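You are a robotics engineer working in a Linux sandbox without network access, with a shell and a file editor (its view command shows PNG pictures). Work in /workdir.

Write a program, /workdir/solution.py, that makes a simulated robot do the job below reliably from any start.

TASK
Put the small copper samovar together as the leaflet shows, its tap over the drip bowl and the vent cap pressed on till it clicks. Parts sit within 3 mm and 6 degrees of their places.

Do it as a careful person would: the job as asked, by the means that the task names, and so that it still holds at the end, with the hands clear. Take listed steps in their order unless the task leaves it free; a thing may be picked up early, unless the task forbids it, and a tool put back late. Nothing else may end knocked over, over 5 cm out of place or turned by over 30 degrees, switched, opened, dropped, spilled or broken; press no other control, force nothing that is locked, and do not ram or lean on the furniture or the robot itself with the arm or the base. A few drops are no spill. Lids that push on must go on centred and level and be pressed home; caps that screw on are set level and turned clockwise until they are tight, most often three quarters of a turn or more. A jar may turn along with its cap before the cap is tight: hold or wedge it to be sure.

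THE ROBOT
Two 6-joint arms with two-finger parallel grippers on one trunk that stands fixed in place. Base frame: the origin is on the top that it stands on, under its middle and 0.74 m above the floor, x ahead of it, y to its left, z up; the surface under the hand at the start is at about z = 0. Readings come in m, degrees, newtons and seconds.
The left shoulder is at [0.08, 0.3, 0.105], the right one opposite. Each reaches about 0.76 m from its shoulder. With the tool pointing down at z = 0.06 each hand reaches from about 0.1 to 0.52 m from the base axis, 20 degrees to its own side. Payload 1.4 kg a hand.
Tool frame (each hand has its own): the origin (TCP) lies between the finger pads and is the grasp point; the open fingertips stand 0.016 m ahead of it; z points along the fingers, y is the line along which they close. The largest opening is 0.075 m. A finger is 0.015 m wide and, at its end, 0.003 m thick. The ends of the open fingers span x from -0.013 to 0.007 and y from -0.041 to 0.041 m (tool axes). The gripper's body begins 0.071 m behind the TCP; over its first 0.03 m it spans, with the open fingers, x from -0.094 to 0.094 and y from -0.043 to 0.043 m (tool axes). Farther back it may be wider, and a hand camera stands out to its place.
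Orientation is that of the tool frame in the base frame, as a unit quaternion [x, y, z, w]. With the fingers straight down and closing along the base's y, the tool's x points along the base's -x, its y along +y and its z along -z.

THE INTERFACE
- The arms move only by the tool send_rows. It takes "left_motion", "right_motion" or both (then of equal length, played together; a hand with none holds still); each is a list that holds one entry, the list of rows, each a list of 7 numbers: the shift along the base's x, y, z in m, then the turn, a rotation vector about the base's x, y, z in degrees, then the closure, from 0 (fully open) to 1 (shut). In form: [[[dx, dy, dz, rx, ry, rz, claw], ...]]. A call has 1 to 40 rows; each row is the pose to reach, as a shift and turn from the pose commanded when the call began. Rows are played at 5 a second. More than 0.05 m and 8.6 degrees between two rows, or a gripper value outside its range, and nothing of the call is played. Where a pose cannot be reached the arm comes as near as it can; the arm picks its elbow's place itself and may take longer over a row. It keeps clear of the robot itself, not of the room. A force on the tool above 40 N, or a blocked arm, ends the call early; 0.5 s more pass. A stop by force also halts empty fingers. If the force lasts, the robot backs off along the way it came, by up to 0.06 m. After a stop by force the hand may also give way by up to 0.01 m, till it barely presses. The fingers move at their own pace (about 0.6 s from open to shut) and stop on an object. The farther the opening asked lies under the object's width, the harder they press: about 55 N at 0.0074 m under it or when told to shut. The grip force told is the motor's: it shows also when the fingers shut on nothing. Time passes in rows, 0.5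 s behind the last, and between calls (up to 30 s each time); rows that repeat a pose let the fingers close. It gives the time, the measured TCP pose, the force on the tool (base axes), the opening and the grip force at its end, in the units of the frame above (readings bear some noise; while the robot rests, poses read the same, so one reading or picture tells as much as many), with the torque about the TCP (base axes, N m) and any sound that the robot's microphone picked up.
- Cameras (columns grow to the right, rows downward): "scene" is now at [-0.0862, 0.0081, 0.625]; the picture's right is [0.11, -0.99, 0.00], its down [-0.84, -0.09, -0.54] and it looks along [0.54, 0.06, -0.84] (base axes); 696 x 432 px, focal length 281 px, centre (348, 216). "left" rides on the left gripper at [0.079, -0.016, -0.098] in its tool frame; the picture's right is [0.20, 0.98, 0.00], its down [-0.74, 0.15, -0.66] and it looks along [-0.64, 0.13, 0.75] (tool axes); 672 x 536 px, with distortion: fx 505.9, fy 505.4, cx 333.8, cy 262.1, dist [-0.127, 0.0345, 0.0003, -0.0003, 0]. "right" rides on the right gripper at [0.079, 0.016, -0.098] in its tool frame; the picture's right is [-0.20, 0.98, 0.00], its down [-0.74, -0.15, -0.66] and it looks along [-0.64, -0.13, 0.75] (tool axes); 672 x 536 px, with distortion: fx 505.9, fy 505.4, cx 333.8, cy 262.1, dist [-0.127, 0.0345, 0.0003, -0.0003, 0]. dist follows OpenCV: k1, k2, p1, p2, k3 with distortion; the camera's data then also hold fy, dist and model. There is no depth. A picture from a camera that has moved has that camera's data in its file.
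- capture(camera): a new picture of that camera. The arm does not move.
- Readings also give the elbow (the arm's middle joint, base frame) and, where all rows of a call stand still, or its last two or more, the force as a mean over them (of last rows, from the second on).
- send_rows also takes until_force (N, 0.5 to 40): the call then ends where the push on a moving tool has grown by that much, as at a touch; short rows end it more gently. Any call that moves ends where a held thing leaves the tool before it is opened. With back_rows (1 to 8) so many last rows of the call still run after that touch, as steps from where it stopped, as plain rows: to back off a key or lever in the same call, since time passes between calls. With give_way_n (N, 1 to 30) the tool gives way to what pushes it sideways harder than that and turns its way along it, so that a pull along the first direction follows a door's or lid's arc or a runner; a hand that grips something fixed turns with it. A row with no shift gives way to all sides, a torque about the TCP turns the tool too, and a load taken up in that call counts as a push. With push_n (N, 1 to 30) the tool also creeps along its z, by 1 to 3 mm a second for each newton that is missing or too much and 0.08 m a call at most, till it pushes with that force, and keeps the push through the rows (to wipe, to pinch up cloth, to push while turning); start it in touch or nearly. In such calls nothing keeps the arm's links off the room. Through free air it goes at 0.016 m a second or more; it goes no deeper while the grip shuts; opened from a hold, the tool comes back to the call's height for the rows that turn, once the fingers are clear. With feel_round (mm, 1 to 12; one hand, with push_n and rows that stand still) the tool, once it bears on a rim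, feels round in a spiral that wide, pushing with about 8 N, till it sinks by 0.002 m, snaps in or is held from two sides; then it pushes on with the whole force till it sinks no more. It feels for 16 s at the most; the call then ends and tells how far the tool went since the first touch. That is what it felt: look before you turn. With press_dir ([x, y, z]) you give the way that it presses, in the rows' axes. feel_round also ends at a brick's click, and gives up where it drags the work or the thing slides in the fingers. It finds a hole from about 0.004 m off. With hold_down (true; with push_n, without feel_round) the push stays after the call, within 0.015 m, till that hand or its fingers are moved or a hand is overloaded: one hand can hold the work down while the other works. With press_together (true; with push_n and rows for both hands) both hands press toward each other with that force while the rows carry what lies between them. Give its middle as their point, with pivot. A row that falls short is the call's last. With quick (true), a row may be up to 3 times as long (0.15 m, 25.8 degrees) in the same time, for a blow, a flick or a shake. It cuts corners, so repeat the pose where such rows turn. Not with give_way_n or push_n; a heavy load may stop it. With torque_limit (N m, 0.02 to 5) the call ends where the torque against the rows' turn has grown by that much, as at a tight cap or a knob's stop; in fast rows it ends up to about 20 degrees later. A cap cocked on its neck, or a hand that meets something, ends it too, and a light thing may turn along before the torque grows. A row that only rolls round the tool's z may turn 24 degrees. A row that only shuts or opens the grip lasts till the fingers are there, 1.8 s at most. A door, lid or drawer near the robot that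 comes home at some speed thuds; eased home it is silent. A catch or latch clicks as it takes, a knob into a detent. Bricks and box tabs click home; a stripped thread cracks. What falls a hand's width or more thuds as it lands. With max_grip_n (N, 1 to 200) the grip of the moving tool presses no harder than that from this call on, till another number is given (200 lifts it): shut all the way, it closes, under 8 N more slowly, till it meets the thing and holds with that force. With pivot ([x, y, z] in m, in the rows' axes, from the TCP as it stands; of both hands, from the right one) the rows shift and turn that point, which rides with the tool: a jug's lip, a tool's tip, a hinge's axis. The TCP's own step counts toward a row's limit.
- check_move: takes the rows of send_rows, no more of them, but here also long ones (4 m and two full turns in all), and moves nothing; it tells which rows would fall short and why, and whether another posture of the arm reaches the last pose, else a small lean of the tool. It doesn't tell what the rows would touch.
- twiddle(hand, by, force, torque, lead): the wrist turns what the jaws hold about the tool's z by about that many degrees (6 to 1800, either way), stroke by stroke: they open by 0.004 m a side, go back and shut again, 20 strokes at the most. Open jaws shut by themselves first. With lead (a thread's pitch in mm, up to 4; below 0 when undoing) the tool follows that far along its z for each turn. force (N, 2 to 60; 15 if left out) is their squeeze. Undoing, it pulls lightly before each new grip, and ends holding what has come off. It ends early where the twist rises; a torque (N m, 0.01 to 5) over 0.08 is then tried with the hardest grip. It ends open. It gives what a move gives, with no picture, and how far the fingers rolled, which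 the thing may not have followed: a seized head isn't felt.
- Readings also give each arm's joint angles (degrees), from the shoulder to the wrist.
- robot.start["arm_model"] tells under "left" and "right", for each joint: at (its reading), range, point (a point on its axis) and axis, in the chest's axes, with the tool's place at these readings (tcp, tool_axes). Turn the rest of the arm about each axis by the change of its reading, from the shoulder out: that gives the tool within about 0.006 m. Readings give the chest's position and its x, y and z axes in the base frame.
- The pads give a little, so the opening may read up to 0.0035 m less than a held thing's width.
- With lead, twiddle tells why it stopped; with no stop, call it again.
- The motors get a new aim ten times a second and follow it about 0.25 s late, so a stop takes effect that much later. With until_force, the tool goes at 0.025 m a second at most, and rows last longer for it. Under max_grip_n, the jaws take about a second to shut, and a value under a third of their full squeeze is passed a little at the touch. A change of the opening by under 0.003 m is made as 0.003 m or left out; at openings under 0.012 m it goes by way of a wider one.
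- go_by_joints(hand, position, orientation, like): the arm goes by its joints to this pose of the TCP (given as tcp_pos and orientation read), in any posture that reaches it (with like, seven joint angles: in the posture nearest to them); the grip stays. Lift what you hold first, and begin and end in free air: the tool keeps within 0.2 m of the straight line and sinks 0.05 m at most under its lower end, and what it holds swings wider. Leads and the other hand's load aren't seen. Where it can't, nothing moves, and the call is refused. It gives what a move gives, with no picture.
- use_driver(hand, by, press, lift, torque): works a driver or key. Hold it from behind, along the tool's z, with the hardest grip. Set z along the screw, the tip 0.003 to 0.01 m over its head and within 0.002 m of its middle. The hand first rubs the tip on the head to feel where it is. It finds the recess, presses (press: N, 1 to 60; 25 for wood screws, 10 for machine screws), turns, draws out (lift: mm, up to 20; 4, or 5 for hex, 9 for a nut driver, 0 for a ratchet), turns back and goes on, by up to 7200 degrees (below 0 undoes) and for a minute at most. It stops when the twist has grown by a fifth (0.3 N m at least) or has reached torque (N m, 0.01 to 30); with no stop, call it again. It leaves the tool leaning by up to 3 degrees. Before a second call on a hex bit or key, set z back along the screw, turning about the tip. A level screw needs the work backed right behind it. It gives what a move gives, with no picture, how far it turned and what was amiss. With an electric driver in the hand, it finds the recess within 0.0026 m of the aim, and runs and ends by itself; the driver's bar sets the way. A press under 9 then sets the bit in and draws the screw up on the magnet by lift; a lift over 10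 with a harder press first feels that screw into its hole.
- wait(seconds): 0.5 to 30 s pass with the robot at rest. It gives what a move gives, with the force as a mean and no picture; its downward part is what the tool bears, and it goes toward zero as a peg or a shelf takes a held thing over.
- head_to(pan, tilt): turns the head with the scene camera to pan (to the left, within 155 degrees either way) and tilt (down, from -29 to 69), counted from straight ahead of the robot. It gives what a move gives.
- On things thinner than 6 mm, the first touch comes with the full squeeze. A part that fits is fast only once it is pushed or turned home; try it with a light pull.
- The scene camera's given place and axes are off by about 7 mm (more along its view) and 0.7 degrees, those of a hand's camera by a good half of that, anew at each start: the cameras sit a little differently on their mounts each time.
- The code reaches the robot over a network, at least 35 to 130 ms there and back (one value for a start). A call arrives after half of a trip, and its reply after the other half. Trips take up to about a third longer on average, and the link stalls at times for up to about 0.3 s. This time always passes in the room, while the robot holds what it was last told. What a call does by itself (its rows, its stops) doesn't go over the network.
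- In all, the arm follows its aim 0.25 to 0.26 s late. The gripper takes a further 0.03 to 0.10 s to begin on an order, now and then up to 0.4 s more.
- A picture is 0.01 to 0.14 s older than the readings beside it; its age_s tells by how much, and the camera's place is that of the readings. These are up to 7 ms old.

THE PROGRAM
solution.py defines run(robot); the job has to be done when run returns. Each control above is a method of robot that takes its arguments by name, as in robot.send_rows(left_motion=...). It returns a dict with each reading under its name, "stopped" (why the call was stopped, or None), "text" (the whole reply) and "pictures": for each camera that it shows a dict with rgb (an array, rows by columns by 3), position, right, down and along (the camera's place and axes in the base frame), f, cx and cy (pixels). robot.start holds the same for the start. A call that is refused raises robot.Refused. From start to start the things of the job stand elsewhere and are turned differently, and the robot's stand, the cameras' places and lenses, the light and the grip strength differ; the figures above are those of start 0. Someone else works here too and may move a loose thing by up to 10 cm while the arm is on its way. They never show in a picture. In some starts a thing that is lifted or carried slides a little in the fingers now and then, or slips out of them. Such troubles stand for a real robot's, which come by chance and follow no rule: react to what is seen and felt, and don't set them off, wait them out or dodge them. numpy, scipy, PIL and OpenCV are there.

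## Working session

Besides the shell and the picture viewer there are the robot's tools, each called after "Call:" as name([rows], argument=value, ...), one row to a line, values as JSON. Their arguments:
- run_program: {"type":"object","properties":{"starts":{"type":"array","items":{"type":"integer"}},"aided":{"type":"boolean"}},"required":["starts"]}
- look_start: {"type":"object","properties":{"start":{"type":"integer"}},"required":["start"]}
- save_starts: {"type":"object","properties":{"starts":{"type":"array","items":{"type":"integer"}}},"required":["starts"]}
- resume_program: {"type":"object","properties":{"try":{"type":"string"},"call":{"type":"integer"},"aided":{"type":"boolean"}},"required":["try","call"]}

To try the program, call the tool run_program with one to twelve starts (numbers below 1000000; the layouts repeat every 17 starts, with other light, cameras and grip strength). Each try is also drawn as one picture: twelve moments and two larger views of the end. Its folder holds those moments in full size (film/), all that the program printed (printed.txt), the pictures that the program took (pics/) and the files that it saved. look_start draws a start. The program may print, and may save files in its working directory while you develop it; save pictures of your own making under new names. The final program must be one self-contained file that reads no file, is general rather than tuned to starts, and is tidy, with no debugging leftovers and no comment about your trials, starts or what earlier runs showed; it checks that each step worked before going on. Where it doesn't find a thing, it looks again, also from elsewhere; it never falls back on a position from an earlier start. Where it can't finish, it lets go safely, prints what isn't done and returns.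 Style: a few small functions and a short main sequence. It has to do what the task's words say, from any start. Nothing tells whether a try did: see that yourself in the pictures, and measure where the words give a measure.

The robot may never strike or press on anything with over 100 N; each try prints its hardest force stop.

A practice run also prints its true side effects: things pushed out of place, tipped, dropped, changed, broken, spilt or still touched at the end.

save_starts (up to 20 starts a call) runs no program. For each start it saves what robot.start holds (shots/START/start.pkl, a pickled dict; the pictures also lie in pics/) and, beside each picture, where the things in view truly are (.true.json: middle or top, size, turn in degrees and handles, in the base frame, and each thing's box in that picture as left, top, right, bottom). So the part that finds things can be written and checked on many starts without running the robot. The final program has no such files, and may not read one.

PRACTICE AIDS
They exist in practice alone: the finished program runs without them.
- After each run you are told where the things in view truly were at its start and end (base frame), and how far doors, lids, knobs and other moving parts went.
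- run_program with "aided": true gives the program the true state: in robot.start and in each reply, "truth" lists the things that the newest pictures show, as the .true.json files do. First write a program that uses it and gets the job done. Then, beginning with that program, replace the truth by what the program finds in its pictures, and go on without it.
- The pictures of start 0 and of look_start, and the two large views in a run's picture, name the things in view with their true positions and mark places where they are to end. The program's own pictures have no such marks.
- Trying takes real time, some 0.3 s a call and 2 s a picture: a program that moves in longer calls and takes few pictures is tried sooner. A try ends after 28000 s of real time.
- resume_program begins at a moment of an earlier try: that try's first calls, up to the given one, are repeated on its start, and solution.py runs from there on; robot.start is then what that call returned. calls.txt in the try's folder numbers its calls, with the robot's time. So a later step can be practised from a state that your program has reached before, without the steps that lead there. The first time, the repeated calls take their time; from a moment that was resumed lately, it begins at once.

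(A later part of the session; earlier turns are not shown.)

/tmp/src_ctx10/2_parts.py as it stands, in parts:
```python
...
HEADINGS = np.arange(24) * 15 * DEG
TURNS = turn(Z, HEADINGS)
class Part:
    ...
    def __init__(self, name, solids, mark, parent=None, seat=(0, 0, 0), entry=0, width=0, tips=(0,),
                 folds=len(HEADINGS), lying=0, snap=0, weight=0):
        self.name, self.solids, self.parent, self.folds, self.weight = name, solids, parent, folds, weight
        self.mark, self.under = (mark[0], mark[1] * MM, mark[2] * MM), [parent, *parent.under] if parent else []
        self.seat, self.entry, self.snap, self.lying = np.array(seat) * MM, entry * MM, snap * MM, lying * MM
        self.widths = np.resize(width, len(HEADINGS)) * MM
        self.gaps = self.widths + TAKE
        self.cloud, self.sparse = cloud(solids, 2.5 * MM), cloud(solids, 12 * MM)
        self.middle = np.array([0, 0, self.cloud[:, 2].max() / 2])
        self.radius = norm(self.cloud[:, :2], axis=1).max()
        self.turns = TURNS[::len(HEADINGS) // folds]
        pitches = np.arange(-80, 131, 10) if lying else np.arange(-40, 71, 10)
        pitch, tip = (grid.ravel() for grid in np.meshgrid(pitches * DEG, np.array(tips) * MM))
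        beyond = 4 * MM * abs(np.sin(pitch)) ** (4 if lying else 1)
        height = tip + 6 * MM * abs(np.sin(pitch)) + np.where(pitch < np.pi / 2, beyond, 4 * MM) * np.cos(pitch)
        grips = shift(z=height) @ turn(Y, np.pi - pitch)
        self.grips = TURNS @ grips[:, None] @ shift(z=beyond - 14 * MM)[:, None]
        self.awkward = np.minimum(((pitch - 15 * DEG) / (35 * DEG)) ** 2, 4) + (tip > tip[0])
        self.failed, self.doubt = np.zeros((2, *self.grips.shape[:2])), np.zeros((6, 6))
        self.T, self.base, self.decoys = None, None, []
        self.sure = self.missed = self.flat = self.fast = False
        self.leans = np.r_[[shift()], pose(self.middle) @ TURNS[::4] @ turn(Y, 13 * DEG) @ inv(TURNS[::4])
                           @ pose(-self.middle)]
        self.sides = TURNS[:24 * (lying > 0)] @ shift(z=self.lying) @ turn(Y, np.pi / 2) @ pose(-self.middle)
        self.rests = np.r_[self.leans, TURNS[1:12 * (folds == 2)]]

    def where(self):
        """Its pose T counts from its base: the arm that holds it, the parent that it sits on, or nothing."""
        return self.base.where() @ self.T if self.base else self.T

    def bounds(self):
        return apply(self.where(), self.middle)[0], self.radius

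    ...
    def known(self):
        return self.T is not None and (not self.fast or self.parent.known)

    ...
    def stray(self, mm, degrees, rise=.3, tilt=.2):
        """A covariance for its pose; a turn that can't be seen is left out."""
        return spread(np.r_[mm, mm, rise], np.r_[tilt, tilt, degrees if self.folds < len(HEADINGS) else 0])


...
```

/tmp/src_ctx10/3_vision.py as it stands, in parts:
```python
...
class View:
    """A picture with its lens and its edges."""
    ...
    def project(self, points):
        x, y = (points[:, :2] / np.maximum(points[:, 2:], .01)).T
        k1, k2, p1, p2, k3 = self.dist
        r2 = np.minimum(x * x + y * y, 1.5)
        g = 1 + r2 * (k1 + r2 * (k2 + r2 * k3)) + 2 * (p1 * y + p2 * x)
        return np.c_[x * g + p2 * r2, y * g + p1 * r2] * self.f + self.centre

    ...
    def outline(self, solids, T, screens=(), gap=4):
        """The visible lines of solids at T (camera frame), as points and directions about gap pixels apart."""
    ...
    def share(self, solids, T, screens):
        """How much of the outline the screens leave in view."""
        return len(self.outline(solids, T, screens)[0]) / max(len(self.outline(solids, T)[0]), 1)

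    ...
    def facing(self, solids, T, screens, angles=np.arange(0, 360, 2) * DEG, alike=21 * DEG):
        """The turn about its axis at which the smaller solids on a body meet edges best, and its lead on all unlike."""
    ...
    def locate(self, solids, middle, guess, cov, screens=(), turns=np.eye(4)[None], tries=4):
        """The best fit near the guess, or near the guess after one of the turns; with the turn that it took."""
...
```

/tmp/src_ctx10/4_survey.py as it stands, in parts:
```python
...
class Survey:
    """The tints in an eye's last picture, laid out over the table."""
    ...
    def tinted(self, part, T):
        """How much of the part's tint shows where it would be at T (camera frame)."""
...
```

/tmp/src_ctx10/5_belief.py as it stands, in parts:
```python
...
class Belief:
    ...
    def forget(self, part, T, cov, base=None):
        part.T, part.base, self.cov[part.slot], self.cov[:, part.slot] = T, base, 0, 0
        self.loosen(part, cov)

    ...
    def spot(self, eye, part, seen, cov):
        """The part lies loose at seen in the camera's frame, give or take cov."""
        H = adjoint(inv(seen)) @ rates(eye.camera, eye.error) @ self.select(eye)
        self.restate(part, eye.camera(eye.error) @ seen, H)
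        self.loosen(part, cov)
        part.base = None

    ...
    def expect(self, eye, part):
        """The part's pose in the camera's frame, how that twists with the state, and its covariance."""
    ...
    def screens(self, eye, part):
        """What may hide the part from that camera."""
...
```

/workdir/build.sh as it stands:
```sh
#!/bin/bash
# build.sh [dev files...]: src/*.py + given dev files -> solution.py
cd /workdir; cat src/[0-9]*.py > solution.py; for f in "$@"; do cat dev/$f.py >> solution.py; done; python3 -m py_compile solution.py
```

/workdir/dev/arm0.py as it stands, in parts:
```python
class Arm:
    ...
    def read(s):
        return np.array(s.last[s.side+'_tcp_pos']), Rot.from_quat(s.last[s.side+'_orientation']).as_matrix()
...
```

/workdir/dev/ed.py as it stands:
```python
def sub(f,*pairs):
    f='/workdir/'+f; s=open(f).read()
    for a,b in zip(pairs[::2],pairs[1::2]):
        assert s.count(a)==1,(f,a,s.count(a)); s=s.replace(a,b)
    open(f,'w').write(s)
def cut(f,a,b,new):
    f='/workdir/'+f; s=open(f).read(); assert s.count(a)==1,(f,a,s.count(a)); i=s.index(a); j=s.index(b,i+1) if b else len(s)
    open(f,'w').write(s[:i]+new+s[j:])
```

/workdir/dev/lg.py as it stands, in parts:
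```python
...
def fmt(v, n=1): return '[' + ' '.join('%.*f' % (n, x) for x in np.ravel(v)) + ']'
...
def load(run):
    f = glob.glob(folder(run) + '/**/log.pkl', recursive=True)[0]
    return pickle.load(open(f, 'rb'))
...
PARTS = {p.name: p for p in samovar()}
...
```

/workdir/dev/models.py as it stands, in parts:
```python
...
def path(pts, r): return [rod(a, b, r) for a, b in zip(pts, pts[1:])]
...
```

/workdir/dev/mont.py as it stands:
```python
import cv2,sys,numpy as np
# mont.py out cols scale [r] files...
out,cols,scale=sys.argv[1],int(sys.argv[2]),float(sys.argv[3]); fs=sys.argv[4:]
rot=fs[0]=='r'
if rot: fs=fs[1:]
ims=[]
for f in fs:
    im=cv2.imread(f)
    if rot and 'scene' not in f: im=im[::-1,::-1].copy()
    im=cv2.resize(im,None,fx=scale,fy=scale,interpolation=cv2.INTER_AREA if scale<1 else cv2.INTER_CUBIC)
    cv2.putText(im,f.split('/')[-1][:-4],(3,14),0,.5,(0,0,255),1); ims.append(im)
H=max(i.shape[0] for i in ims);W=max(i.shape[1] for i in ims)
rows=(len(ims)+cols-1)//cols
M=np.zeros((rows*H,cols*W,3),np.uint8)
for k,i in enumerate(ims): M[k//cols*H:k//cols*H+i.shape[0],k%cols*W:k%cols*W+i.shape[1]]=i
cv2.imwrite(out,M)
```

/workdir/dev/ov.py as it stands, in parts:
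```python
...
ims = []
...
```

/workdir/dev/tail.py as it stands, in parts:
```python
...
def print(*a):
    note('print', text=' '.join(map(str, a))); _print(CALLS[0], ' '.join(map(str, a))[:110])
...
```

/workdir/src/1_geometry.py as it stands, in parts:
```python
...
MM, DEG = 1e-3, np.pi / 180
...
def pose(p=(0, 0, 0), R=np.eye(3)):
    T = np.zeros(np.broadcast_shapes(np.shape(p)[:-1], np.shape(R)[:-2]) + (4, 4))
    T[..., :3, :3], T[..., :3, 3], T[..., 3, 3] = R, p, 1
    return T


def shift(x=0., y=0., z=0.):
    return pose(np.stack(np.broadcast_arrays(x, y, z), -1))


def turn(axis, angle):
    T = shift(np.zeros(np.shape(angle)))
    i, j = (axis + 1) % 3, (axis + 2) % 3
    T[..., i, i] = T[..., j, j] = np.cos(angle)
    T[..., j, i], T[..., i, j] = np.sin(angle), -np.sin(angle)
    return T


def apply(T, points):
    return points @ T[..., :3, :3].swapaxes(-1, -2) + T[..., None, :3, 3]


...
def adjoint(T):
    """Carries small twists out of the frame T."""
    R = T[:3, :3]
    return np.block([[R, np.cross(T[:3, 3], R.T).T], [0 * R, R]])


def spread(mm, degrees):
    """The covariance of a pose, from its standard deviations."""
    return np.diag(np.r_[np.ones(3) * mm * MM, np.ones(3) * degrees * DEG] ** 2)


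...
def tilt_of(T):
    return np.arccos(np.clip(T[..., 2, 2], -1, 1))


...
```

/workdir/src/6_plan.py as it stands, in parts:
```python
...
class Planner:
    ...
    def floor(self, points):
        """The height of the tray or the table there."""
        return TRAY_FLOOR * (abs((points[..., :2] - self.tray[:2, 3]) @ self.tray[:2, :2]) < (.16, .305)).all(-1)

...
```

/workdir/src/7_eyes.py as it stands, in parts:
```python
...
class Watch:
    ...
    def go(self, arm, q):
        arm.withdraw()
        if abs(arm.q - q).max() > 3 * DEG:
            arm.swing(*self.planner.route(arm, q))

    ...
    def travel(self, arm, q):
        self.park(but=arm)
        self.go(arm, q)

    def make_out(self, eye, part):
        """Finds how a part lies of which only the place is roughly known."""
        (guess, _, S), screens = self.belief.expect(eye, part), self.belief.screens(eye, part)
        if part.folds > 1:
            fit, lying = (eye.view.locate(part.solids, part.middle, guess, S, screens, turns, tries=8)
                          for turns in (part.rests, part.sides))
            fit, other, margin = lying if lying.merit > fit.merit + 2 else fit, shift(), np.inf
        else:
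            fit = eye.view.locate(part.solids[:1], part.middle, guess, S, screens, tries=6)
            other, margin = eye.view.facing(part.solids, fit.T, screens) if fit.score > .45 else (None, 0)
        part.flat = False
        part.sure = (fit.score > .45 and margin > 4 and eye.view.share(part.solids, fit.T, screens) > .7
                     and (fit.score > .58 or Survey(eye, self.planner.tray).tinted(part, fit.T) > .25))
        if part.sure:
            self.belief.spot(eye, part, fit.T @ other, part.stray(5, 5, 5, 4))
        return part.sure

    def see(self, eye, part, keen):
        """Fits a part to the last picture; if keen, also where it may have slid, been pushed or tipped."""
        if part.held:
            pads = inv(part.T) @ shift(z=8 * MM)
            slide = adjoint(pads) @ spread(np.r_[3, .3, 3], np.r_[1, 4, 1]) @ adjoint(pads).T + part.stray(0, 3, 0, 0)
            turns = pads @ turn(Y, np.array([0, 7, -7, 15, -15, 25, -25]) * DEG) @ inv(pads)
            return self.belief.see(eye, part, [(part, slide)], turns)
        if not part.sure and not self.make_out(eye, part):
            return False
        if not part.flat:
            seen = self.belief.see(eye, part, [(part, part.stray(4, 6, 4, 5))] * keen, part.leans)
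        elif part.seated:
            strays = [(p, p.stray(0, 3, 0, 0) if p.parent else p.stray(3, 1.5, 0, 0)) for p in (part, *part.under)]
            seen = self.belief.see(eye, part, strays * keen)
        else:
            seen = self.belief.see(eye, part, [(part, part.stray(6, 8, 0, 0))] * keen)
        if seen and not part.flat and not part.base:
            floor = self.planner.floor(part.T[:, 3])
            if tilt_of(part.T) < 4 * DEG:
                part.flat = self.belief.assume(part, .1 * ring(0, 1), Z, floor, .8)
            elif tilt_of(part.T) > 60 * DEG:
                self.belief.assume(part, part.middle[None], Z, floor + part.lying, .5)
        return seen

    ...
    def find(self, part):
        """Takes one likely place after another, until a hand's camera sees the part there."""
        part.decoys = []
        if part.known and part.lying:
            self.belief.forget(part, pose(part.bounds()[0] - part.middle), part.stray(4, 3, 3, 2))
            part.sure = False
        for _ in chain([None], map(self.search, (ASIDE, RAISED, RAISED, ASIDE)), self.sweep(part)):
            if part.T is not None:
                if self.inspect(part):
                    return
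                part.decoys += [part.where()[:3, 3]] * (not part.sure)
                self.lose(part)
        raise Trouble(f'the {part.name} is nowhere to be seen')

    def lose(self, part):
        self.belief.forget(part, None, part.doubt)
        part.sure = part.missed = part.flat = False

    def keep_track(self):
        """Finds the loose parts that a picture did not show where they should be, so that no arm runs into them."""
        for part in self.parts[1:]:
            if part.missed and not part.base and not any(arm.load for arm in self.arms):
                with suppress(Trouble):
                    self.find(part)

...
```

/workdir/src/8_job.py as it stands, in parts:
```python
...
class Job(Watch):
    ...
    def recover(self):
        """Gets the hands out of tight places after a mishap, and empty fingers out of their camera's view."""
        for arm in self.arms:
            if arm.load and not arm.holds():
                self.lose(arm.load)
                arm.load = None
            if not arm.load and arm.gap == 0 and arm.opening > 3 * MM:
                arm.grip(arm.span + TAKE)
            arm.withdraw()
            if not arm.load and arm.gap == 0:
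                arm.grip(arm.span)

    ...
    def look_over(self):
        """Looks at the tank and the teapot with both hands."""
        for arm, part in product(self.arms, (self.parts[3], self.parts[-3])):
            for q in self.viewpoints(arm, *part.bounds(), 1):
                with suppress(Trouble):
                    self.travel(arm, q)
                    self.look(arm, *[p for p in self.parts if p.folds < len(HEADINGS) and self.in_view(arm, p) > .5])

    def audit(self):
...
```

View /tmp/m.png

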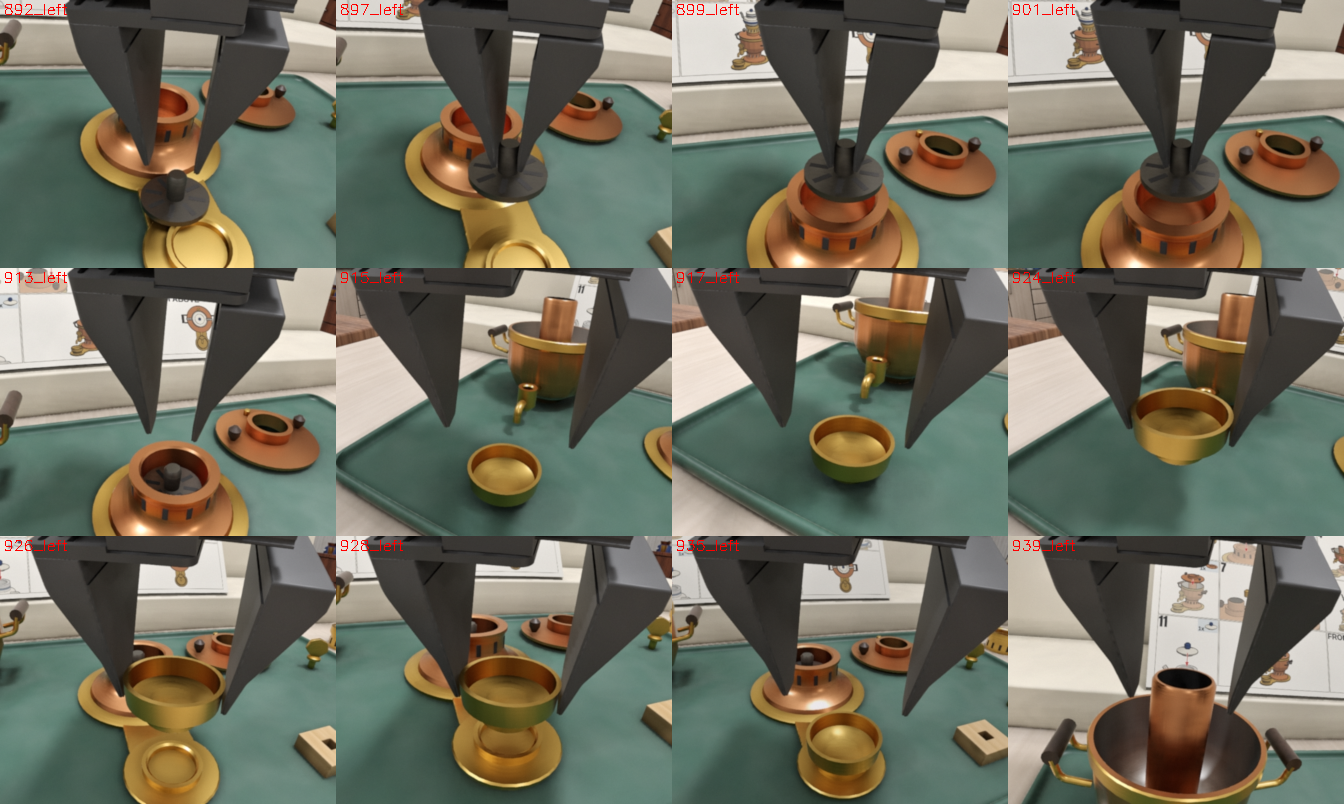

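```bash
cd /workdir; cat dev/rig.sh dev/x_flip.py; ls dev; cat > dev/slips.py <<'EOF'
from lg import *
for f in sorted(glob.glob('/workdir/runs/0[2-9]*/printed.txt')):
    if 'left the tool' not in open(f).read(): continue
    d=os.path.dirname(f)
    if not glob.glob(d+'/**/log.pkl',recursive=True): continue
    L=load(d)
    for i,e in enumerate(L):
        if e[0]=='call' and 'left the tool' in str(e[4].get('stopped')):
            pl=[x for x in L[i:i+4] if x[0]=='note' and x[2]=='play'][0][3]
            prev=[x for x in L[:i] if x[0]=='note' and x[2]=='play' and x[3]['arm']==pl['arm']][-1][3]
            name=[x for x in L[:i] if x[0]=='note' and x[2]=='>pick'][-1][3]['part']
            nxt=[x[3] for x in L[i:] if x[0]=='note' and x[2]=='see' and x[3]['part']==name and x[3]['ok'] and x[3]['eye']!='scene']
            w=nxt[0]['where'] if nxt else None
            rows=len(list(e[3].values())[0][0])
            print(d[-13:],e[1],name,e[4]['stopped'][11:17],'of',rows,'from',fmt(prev['load'][:3,3]*1e3,0) if prev['load'] is not None else None,'stop',fmt(pl['load'][:3,3]*1e3,0),
                  'found' ,(fmt(w[:3,3]*1e3,0),'d %.0f'%(norm((w-pl['load'])[:2,3])*1e3),'tilt %.0f'%(tilt_of(w)/DEG)) if nxt else None, e[4].get('heard'))
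EOF
cd dev; OMP_NUM_THREADS=1 python3 slips.py
```

```text
#!/bin/bash
# rig.sh STATEGLOB experiment... : builds the resume program with all matching states
cd /workdir; g=$1; shift
python3 -c "
import base64,zlib,glob,pickle
print('\nSTATE =', base64.b64encode(zlib.compress(pickle.dumps([pickle.load(open(f,'rb')) for f in glob.glob('dev/states/*$g*')]))))" > dev/_state.py
./build.sh tail _state resume "$@"; ls dev/states/*$g* | xargs -n1 basename | tr '\n' ' '

_ready = Job.get_ready
def get_ready(self):
    _ready(self)
    if int(self.robot.start['left_tcp_pos'][2] * 1e4) % 2:
        print('FLIPPED')
        for i in (3, 5, 8):
            p = self.parts[i]; o = turn(Z, np.pi)
            if p.T is not None: self.belief.restate(p, p.T @ o, adjoint(inv(o)) @ self.belief.select(p))
Job.get_ready = get_ready
_par.py
_state.py
aided.py
arm0.py
ba.py
base0.py
best.py
bias.py
cal.pkl
cal0.py
cal1.py
cal2.py
col.py
crop.py
d1.py
d2.py
d3.py
d4.py
d5.py
d6.py
d7.py
d8.py
data.py
ed.py
f0.py
f1.py
f2.py
fin.py
fl.py
flex.py
flex2.py
flip.py
furn.py
geo.py
hs.py
hv.py
jump.py
jump2.py
kfit.py
kfit2.py
kin.py
ky.py
lg.py
match.py
mk.py
models.py
mont.py
moves.py
mv.py
near.py
o1
o2
obs0.pkl
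obs_11.pkl
obs_14.pkl
obs_6.pkl
ov.py
peek.py
pl.py
plansim.py
poses_bowl.pkl
poses_cap.pkl
poses_crown.pkl
poses_foot.pkl
poses_grate.pkl
poses_infuser.pkl
poses_key.pkl
poses_lid.pkl
poses_pot.pkl
poses_tank.pkl
poses_top.pkl
pr.py
probe.py
rep.py
replay.py
resume.py
rig.sh
seat.py
sf.sh
shape_bowl.json
shape_cap.json
shape_crown.json
shape_finger.json
shape_foot.json
shape_grate.json
shape_infuser.json
shape_key.json
shape_lid.json
shape_pot.json
shape_tank.json
shape_top.json
shapefit.py
shapes.json
shapes.py
sl.py
st.py
state.py
states
stiff.py
strip.py
sv.py
t1.py
tail.py
tint.py
unused.py
x_flip.py
x_rest.py
x_watch.py
yw.py
s/021_start35 655 crown row 5  of 5 from None stop [405 220 57] found ('[403 214 6]', 'd 6', 'tilt 0') None
s/021_start35 671 crown row 6  of 12 from [405 214 60] stop [410 126 202] found ('[414 151 6]', 'd 25', 'tilt 0') thud
s/025_start41 83 drip bowl row 5  of 6 from None stop [393 366 53] found ('[388 362 -1]', 'd 6', 'tilt 0') None
s/026_start66 252 lid row 5  of 5 from None stop [340 -101 53] found ('[343 -104 6]', 'd 4', 'tilt 0') NoneTraceback (most recent call last):
  File "/workdir/dev/slips.py", line 15, in <module>
    print(d[-13:],e[1],name,e[4]['stopped'][11:17],'of',rows,'from',fmt(prev['load'][:3,3]*1e3,0) if prev['load'] is not None else None,'stop',fmt(pl['load'][:3,3]*1e3,0),
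                                                                                                                                                   ~~~~~~~~~~^^^^^^
TypeError: 'NoneType' object is not subscriptable
```

```bash
cd /workdir/dev; python3 - <<'EOF'
s=open('slips.py').read()
s=s.replace("            rows=len(","            if pl['load'] is None: continue\n            rows=len(")
open('slips.py','w').write(s)
EOF
OMP_NUM_THREADS=1 python3 slips.py | tail -n +5 | cut -c3-; cat x_rest.py; cat resume.py | head -60; cat state.py
```

```text
0_start1024 79 grate row 5  of 5 from None stop [316 135 57] found ('[320 135 5]', 'd 3', 'tilt 0') None
0_start1025 295 teapot row 5  of 5 from None stop [357 -270 58] found ('[362 -269 6]', 'd 6', 'tilt 0') None
1_start1024 63 grate row 5  of 5 from None stop [320 135 58] found ('[326 131 5]', 'd 7', 'tilt 0') None
1_start1024 300 teapot row 5  of 20 from [276 -219 31] stop [315 -217 73] found ('[298 -216 7]', 'd 18', 'tilt 1') None
1_start1024 343 infuser row 5  of 5 from None stop [462 141 60] found ('[461 142 6]', 'd 2', 'tilt 0') None
1_start1028 198 lid row 12 of 14 from [459 -128 55] stop [457 -398 61] found ('[467 -369 -2]', 'd 31', 'tilt 0') None
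1_start1031 156 tank row 5  of 5 from None stop [160 20 58] found ('[158 22 0]', 'd 3', 'tilt 0') None
1_start1034 231 lid row 4  of 17 from [454 -47 56] stop [479 -88 161] found ('[476 -54 7]', 'd 34', 'tilt 1') None
2_start2007 69 grate row 5  of 5 from None stop [271 155 58] found ('[273 154 6]', 'd 2', 'tilt 0') None
2_start2007 238 grate row 5  of 5 from None stop [274 151 59] found ('[274 153 5]', 'd 1', 'tilt 0') None
2_start2009 145 tank row 5  of 5 from None stop [476 102 63] found ('[473 96 6]', 'd 7', 'tilt 0') None
2_start2009 222 lid row 5  of 5 from None stop [481 -327 57] found ('[483 -327 6]', 'd 2', 'tilt 0') None
2_start2011 107 drip bowl row 5  of 5 from None stop [269 297 58] found ('[273 293 6]', 'd 6', 'tilt 0') None

def experiment(job):
    cap, key = job.parts[6], job.parts[4]
    if cap.seated:
        job.belief.jostle(cap, 2.5); job.arms[0].sounds = 'snap'; job.verify(job.arms[0], cap); job.inspect(cap.parent); job.audit(); last = 7
    else:
        job.belief.forget(key, key.T, key.stray(.6, 4, .3, .3), key.parent); last = 4
        try: job.verify(job.arms[1], key)
        except Trouble as t: print(t)
    while job.undone()[0] in job.parts[:last + 1]:
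        job.put_on(job.undone()[0]); job.audit()
    job.finish()

# ---- resume rig
import base64, zlib
def restore(robot):
    S = min(pickle.loads(zlib.decompress(base64.b64decode(STATE))), key=lambda S: sum(norm(a['reading'][:3, 3] - robot.start[n + '_tcp_pos']) for a, n in zip(S['arms'], ('left', 'right'))))
    now = robot.start; robot.start = S['start']; job = Job(robot); robot.start = now
    by = {a.name: a for a in job.arms + job.parts}
    job.belief.cov, job.planner.tray, job.head.error = S['cov'], S['tray'], S['head']
    for a, d in zip(job.arms, S['arms']):
        vars(a).update(d); a.load = by.get(d['load']); a.reply = now
    for p, d in zip(job.parts, S['parts']):
        vars(p).update(d); p.base = by.get(d['base'])
    return job
def _run(robot):
    experiment(restore(robot))
"""state.py RUN TAG[:part] ... : replays a logged run offline and dumps the Job's numeric state at those notes"""
import sys, glob, pickle, os, numpy as np, cv2
run = sorted(glob.glob('/workdir/runs/*%s*' % sys.argv[1]))[-1]
L = pickle.load(open(run + '/log.pkl', 'rb')); calls = [e for e in L if e[0] == 'call']
wanted = {}
for spec in sys.argv[2:]:
    if '@' in spec: wanted[int(spec.split('@')[1])] = spec.split('@')[0]; continue
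    tag, _, part = spec.partition(':')
    n = [e[1] for e in L if e[0] == 'note' and e[2] == '>' + tag and (not part or e[3]['part'] == part)]
    for k in n if part else n[:1]: wanted[k] = tag + part.replace(' ', '')
G = {}; exec(open(run + '/solution.py').read().split('# ================= development only')[0], G)
def full(r):
    r = dict(r); r['pictures'] = {c: dict(p, rgb=cv2.imdecode(p['rgb'], 1)) for c, p in r['pictures'].items()}; return r
class Stop(BaseException): pass
def dump(job):
    names = {id(a): a.name for a in job.arms + job.parts}
    return dict(cov=job.belief.cov, tray=job.planner.tray, head=job.head.error,
        arms=[dict({k: getattr(a, k) for k in 'error aim gap span way_out mount q_seen q reading opening'.split()}, load=a.load and a.load.name) for a in job.arms],
        parts=[dict({k: getattr(p, k, False) for k in 'T sure missed flat fast seat snap failed'.split()}, base=names.get(id(p.base))) for p in job.parts],
        start=dict(calls[0][4], pictures={c: dict(p, rgb=np.zeros((16, 16, 3), np.uint8)) for c, p in calls[0][4]['pictures'].items()}))
class Fake:
    Refused = KeyError
    def __init__(s): s.start, s.n = full(calls[0][4]), 0
    def __getattr__(s, name):
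        def call(**kw):
            if s.n in wanted:
                f = '/workdir/dev/states/%s_%s_%d.pkl' % (os.path.basename(run), wanted.pop(s.n), s.n); pickle.dump(SNAP[0], open(f, 'wb')); print(f)
                if not wanted: raise Stop
            s.n += 1; e = calls[s.n]; assert e[2] == name, (s.n, e[2], name)
            for k in kw:
                if k.endswith('motion'): assert np.allclose(kw[k], e[3][k], atol=2e-3), (s.n, abs(np.subtract(kw[k], e[3][k])).max())
            return full(e[4])
        return call
SNAP = [None]; fake = Fake()
for name in {w.split(':')[0].split('@')[0] for w in sys.argv[2:]}:
    def wrap(old):
        def new(self, *a, **k):
            if fake.n in wanted: SNAP[0] = pickle.loads(pickle.dumps(dump(self)))
            return old(self, *a, **k)
        return new
    setattr(G['Job'], name, wrap(getattr(G['Job'], name)))
os.makedirs('/workdir/dev/states', exist_ok=True)
try: G['run'](fake)
except Stop: pass
```

```bash
cd /workdir; d=runs/044_start3011/pics; ls $d | grep png | sort -n | awk -F_ '$1+0>=225 && $1+0<=430' | sed 's/.png//' | tr '\n' ' '
```

```text
236_right 239_right 241_right 245_right 248_right 254_left 256_left 259_scene 261_right 263_right 265_right 270_right 273_right 275_right 283_right 285_right 287_right 289_right 295_left 297_left 299_left 301_left 307_right 309_right 311_right 313_right 315_right 318_right 320_right 322_right 324_right 326_right 328_right 331_right 333_right 335_right 337_right 339_right 341_right 343_right 346_right 348_right 350_right 352_right 355_right 358_right 360_right 363_right 365_right 367_right 369_right 372_right 375_right 378_right 380_right 382_right 384_right 386_right 389_right 391_right 394_right 396_right 403_right 405_right 407_right 415_right 417_right 419_right 421_right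 
```

```bash
cd /workdir; d=runs/044_start3011/pics; python3 dev/mont.py /tmp/m.png 4 0.5 r $d/{263_right,270_right,273_right,275_right,283_right,285_right,287_right,289_right,295_left,297_left,309_right,313_right,318_right,322_right,394_right,403_right}.png
```

```text
(no output)
```

View /tmp/m.png

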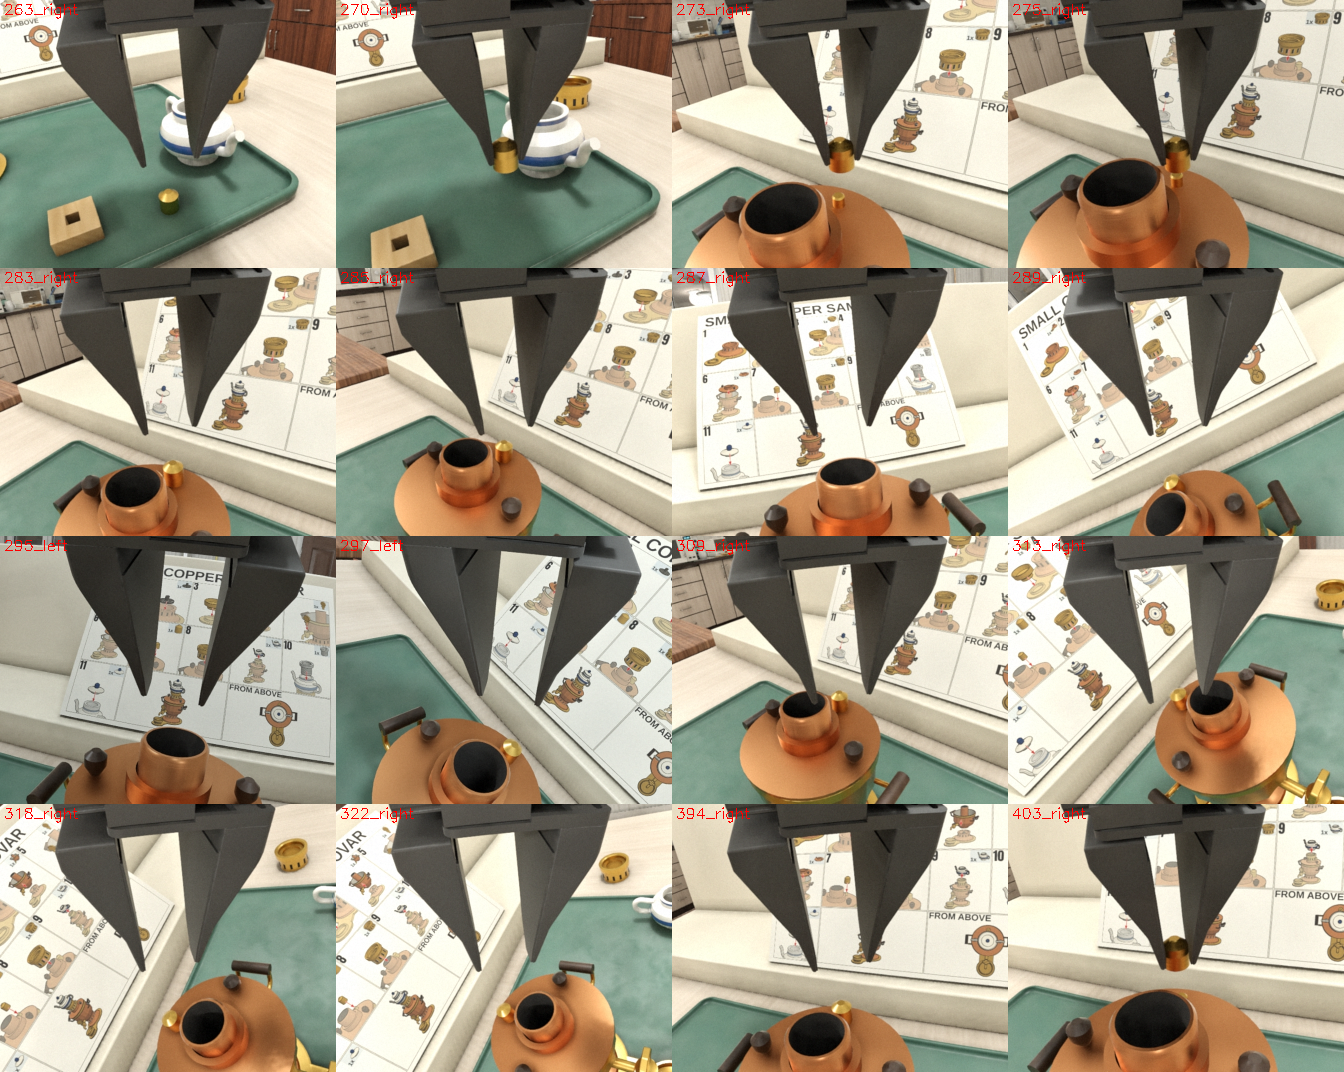

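```bash
cd /workdir; python3 - <<'EOF'
import cv2,numpy as np
d='runs/044_start3011/pics/'
C={'283_right':(173,472-268),'285_right':(504-336,451-268),'289_right':(1172-1008,485-268),'297_left':(512-336,750-536),'309_right':(840-672,700-536),'313_right':(1179-1008,698-536),'318_right':(170,1020-804),'394_right':(841-672,1007-804)}
out=[]
for k,(x,y) in C.items():
    im=cv2.imread(d+k+'.png')[::-1,::-1]; im=cv2.copyMakeBorder(im,60,60,60,60,0); x=2*x+60;y=2*y+60
    c=cv2.resize(im[y-45:y+55,x-50:x+50],None,fx=3.2,fy=3.2,interpolation=cv2.INTER_CUBIC); cv2.putText(c,k,(3,14),0,.5,(0,0,255),1); out.append(c)
cv2.imwrite('/tmp/m.png',np.vstack([np.hstack(out[:4]),np.hstack(out[4:])]))
EOF
```

```text
(no output)
```

View /tmp/m.png

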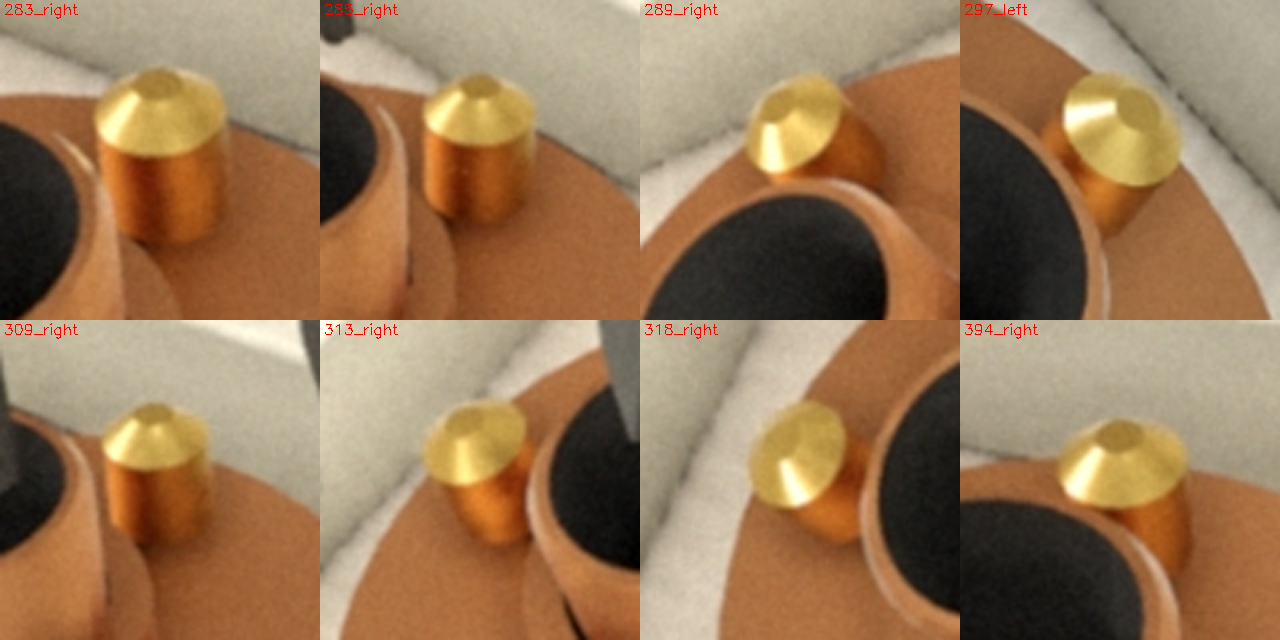

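```bash
cd /workdir; cp -r src /tmp/src_044; cat > /tmp/e4.py <<'EOF'
import sys; sys.path.insert(0,'/workdir/dev')
from ed import *
cut('src/2_parts.py','        self.leans = np.r_','    def where(self):','''        self.leans = np.r_[[shift()], self.tipped(13, 4)]
        self.rests = np.r_[self.leans, TURNS[1:12 * (folds == 2)]]
        self.sides = TURNS[:24 * (lying > 0)] @ shift(z=self.lying) @ turn(Y, np.pi / 2) @ pose(-self.middle)
        self.tumbles = self.sides if lying else np.vstack([*map(self.tipped, (30, 50, 70, 90), (3, 2, 2, 1))])

    def tipped(self, degrees, step):
        """Tilts about its middle toward each step-th of the HEADINGS."""
        return pose(self.middle) @ TURNS[::step] @ turn(Y, degrees * DEG) @ inv(TURNS[::step]) @ pose(-self.middle)

''')
cut('src/7_eyes.py','    def make_out(self, eye, part):','    def see(self, eye, part, keen):','''    def make_out(self, eye, part):
        """Finds how a part lies of which only the place is roughly known."""
        (guess, _, S), screens = self.belief.expect(eye, part), self.belief.screens(eye, part)
        body, about = part.solids[:1] if part.folds == 1 else part.solids, adjoint(pose(part.middle))
        fit = eye.view.locate(body, part.middle, guess, S, screens, part.rests, tries=8)
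        if part.lying or part.parent and fit.score < .58:
            S = S + about @ spread(np.r_[0, 0, 5], 7) @ about.T * (not part.lying)
            tumbled = eye.view.locate(body, part.middle, guess, S, screens, part.tumbles, tries=12)
            fit = tumbled if tumbled.merit > fit.merit + (2 if part.lying else 10) else fit
        other, margin = shift(), np.inf
        if part.folds == 1 and fit.score > .45:
            other, margin = eye.view.facing(part.solids, fit.T, screens)
        part.flat = False
        part.sure = (fit.score > .45 and margin > 4 and eye.view.share(part.solids, fit.T, screens) > .7
                     and (fit.score > .58 or Survey(eye, self.planner.tray).tinted(part, fit.T) > .25))
        if part.sure:
            self.belief.spot(eye, part, fit.T @ other, part.stray(5, 5, 5, 4))
        return part.sure

''')
sub('src/7_eyes.py','''            elif tilt_of(part.T) > 60 * DEG:''','''            elif tilt_of(part.T) > 60 * DEG and part.lying:''',
'''                    self.go(arm, q)
                    yield arm
''','''                    with suppress(Trouble):
                        self.go(arm, q)
                        yield arm
''','''        if part.known and part.lying:''','''        if part.sure and part.lying:''',
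'''    def keep_track(self):''','''    def fallen(self, part):
        """A part that has left the fingers is first looked for under them."""
        at = part.bounds()[0]
        self.belief.forget(part, shift(*at[:2], self.planner.floor(at)), part.stray(15, 3, 4, 2))
        part.sure, part.missed = False, True

    def keep_track(self):''')
sub('src/8_job.py','self.lose(arm.load)','self.fallen(arm.load)')
EOF
python3 /tmp/e4.py; cat runs/044_start3008/pics/371_right.json; cat dev/ov.py | head -30
cat > /tmp/t1.py <<'EOF'
import sys; sys.path.insert(0,'/workdir/dev')
from lg import *
import json,time
def pic(f):
    p=json.load(open(f+'.json')); p['rgb']=cv2.imread(f+'.png')[...,::-1]; return p
part=PARTS['teapot']; ims=[]
for n in ('371_right','374_right','379_left','381_left'):
    p=pic('/workdir/runs/044_start3008/pics/'+n); V=View(p)
    guess=inv(V.T)@shift(.175,-.04,0); S=part.stray(18,3,8,2.5)
    body=part.solids[:1]; about=adjoint(pose(part.middle)); t=time.time()
    up=V.locate(body,part.middle,guess,S,[],part.rests,tries=8); t1=time.time()
    tu=V.locate(body,part.middle,guess,S+about@spread(np.r_[0,0,5],7)@about.T,[],part.tumbles,tries=12); t2=time.time()
    o,m=V.facing(part.solids,tu.T,[]); W=V.T@tu.T@o
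    print(n,'up %.2f %.1f'%up[:2],'tumbled %.2f %.1f'%tu[:2],'margin %.1f'%m,fmt(apply(W,part.middle)*1e3,0),'axis',fmt(W[:3,2],2),'y',fmt(W[:3,1],2),'%.1f %.1f s'%(t1-t,t2-t1))
    im=cv2.resize(p['rgb'][...,::-1].copy(),None,fx=2,fy=2); px=V.project(apply(tu.T@o,V.outline(part.solids,tu.T@o)[0]))*2+.5
    for u,v in px: cv2.circle(im,(int(u),int(v)),1,(0,0,255),-1)
    c=px.mean(0).astype(int); im=cv2.copyMakeBorder(im,200,200,200,200,0); ims.append(im[c[1]:c[1]+400,c[0]:c[0]+400][::-1,::-1])
cv2.imwrite('/tmp/m.png',np.hstack(ims))
EOF
OMP_NUM_THREADS=1 python3 /tmp/t1.py
```

```text
{"position": [0.1682, -0.2474, 0.1912], "right": [-0.6314, 0.5012, 0.5916], "down": [0.7235, 0.1062, 0.6822], "along": [0.2791, 0.8588, -0.4297], "f": 505.9, "cx": 333.8, "cy": 262.1, "fy": 505.4, "dist": [-0.127, 0.0345, 0.0003, -0.0003, 0], "model": "radial", "age_s": 0.024}"""ov.py run out calls(comma) [crop part] : overlays"""
from lg import *
L = load(sys.argv[1]); calls = [int(c) for c in sys.argv[3].split(',')]; crop = sys.argv[4] if len(sys.argv) > 4 else None
ims = []
for c, eye, p, notes in pictures(L):
    if c in calls:
        im = overlay(p, notes, 4 if crop else (2 if len(calls) == 1 else 1), crop)
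        if crop and im.shape[0] != 480: im = cv2.resize(im, (480, 480), interpolation=cv2.INTER_AREA)
        if eye != 'scene': im = im[::-1, ::-1].copy()
        cv2.putText(im, '%d %s' % (c, eye), (5, 20), 0, .6, (255, 255, 0), 2); ims.append(im)
cols = min(len(ims), 3 if crop else 2); h, w = max(i.shape[0] for i in ims), max(i.shape[1] for i in ims)
out = np.zeros((-(-len(ims) // cols) * h, cols * w, 3), np.uint8)
for k, im in enumerate(ims): out[k // cols * h:k // cols * h + im.shape[0], k % cols * w:k % cols * w + im.shape[1]] = im
cv2.imwrite(sys.argv[2], out)
371_right up 0.15 -17.3 tumbled 0.62 32.0 margin 36.2 [182 -26 37] axis [-0.83 0.07 0.55] y [0.08 1.00 -0.01] 0.5 2.9 s
374_right up 0.20 -13.3 tumbled 0.66 32.5 margin 26.6 [156 -13 46] axis [-0.79 0.02 0.61] y [0.09 0.99 0.07] 0.4 1.7 s
379_left up 0.19 -11.6 tumbled 0.65 34.9 margin 33.1 [183 -23 36] axis [-0.82 0.01 0.58] y [0.03 1.00 0.02] 0.4 2.1 s
381_left up 0.24 -9.0 tumbled 0.56 25.2 margin 27.3 [196 -17 37] axis [-0.84 0.01 0.55] y [0.03 1.00 0.04] 0.6 3.7 s
```

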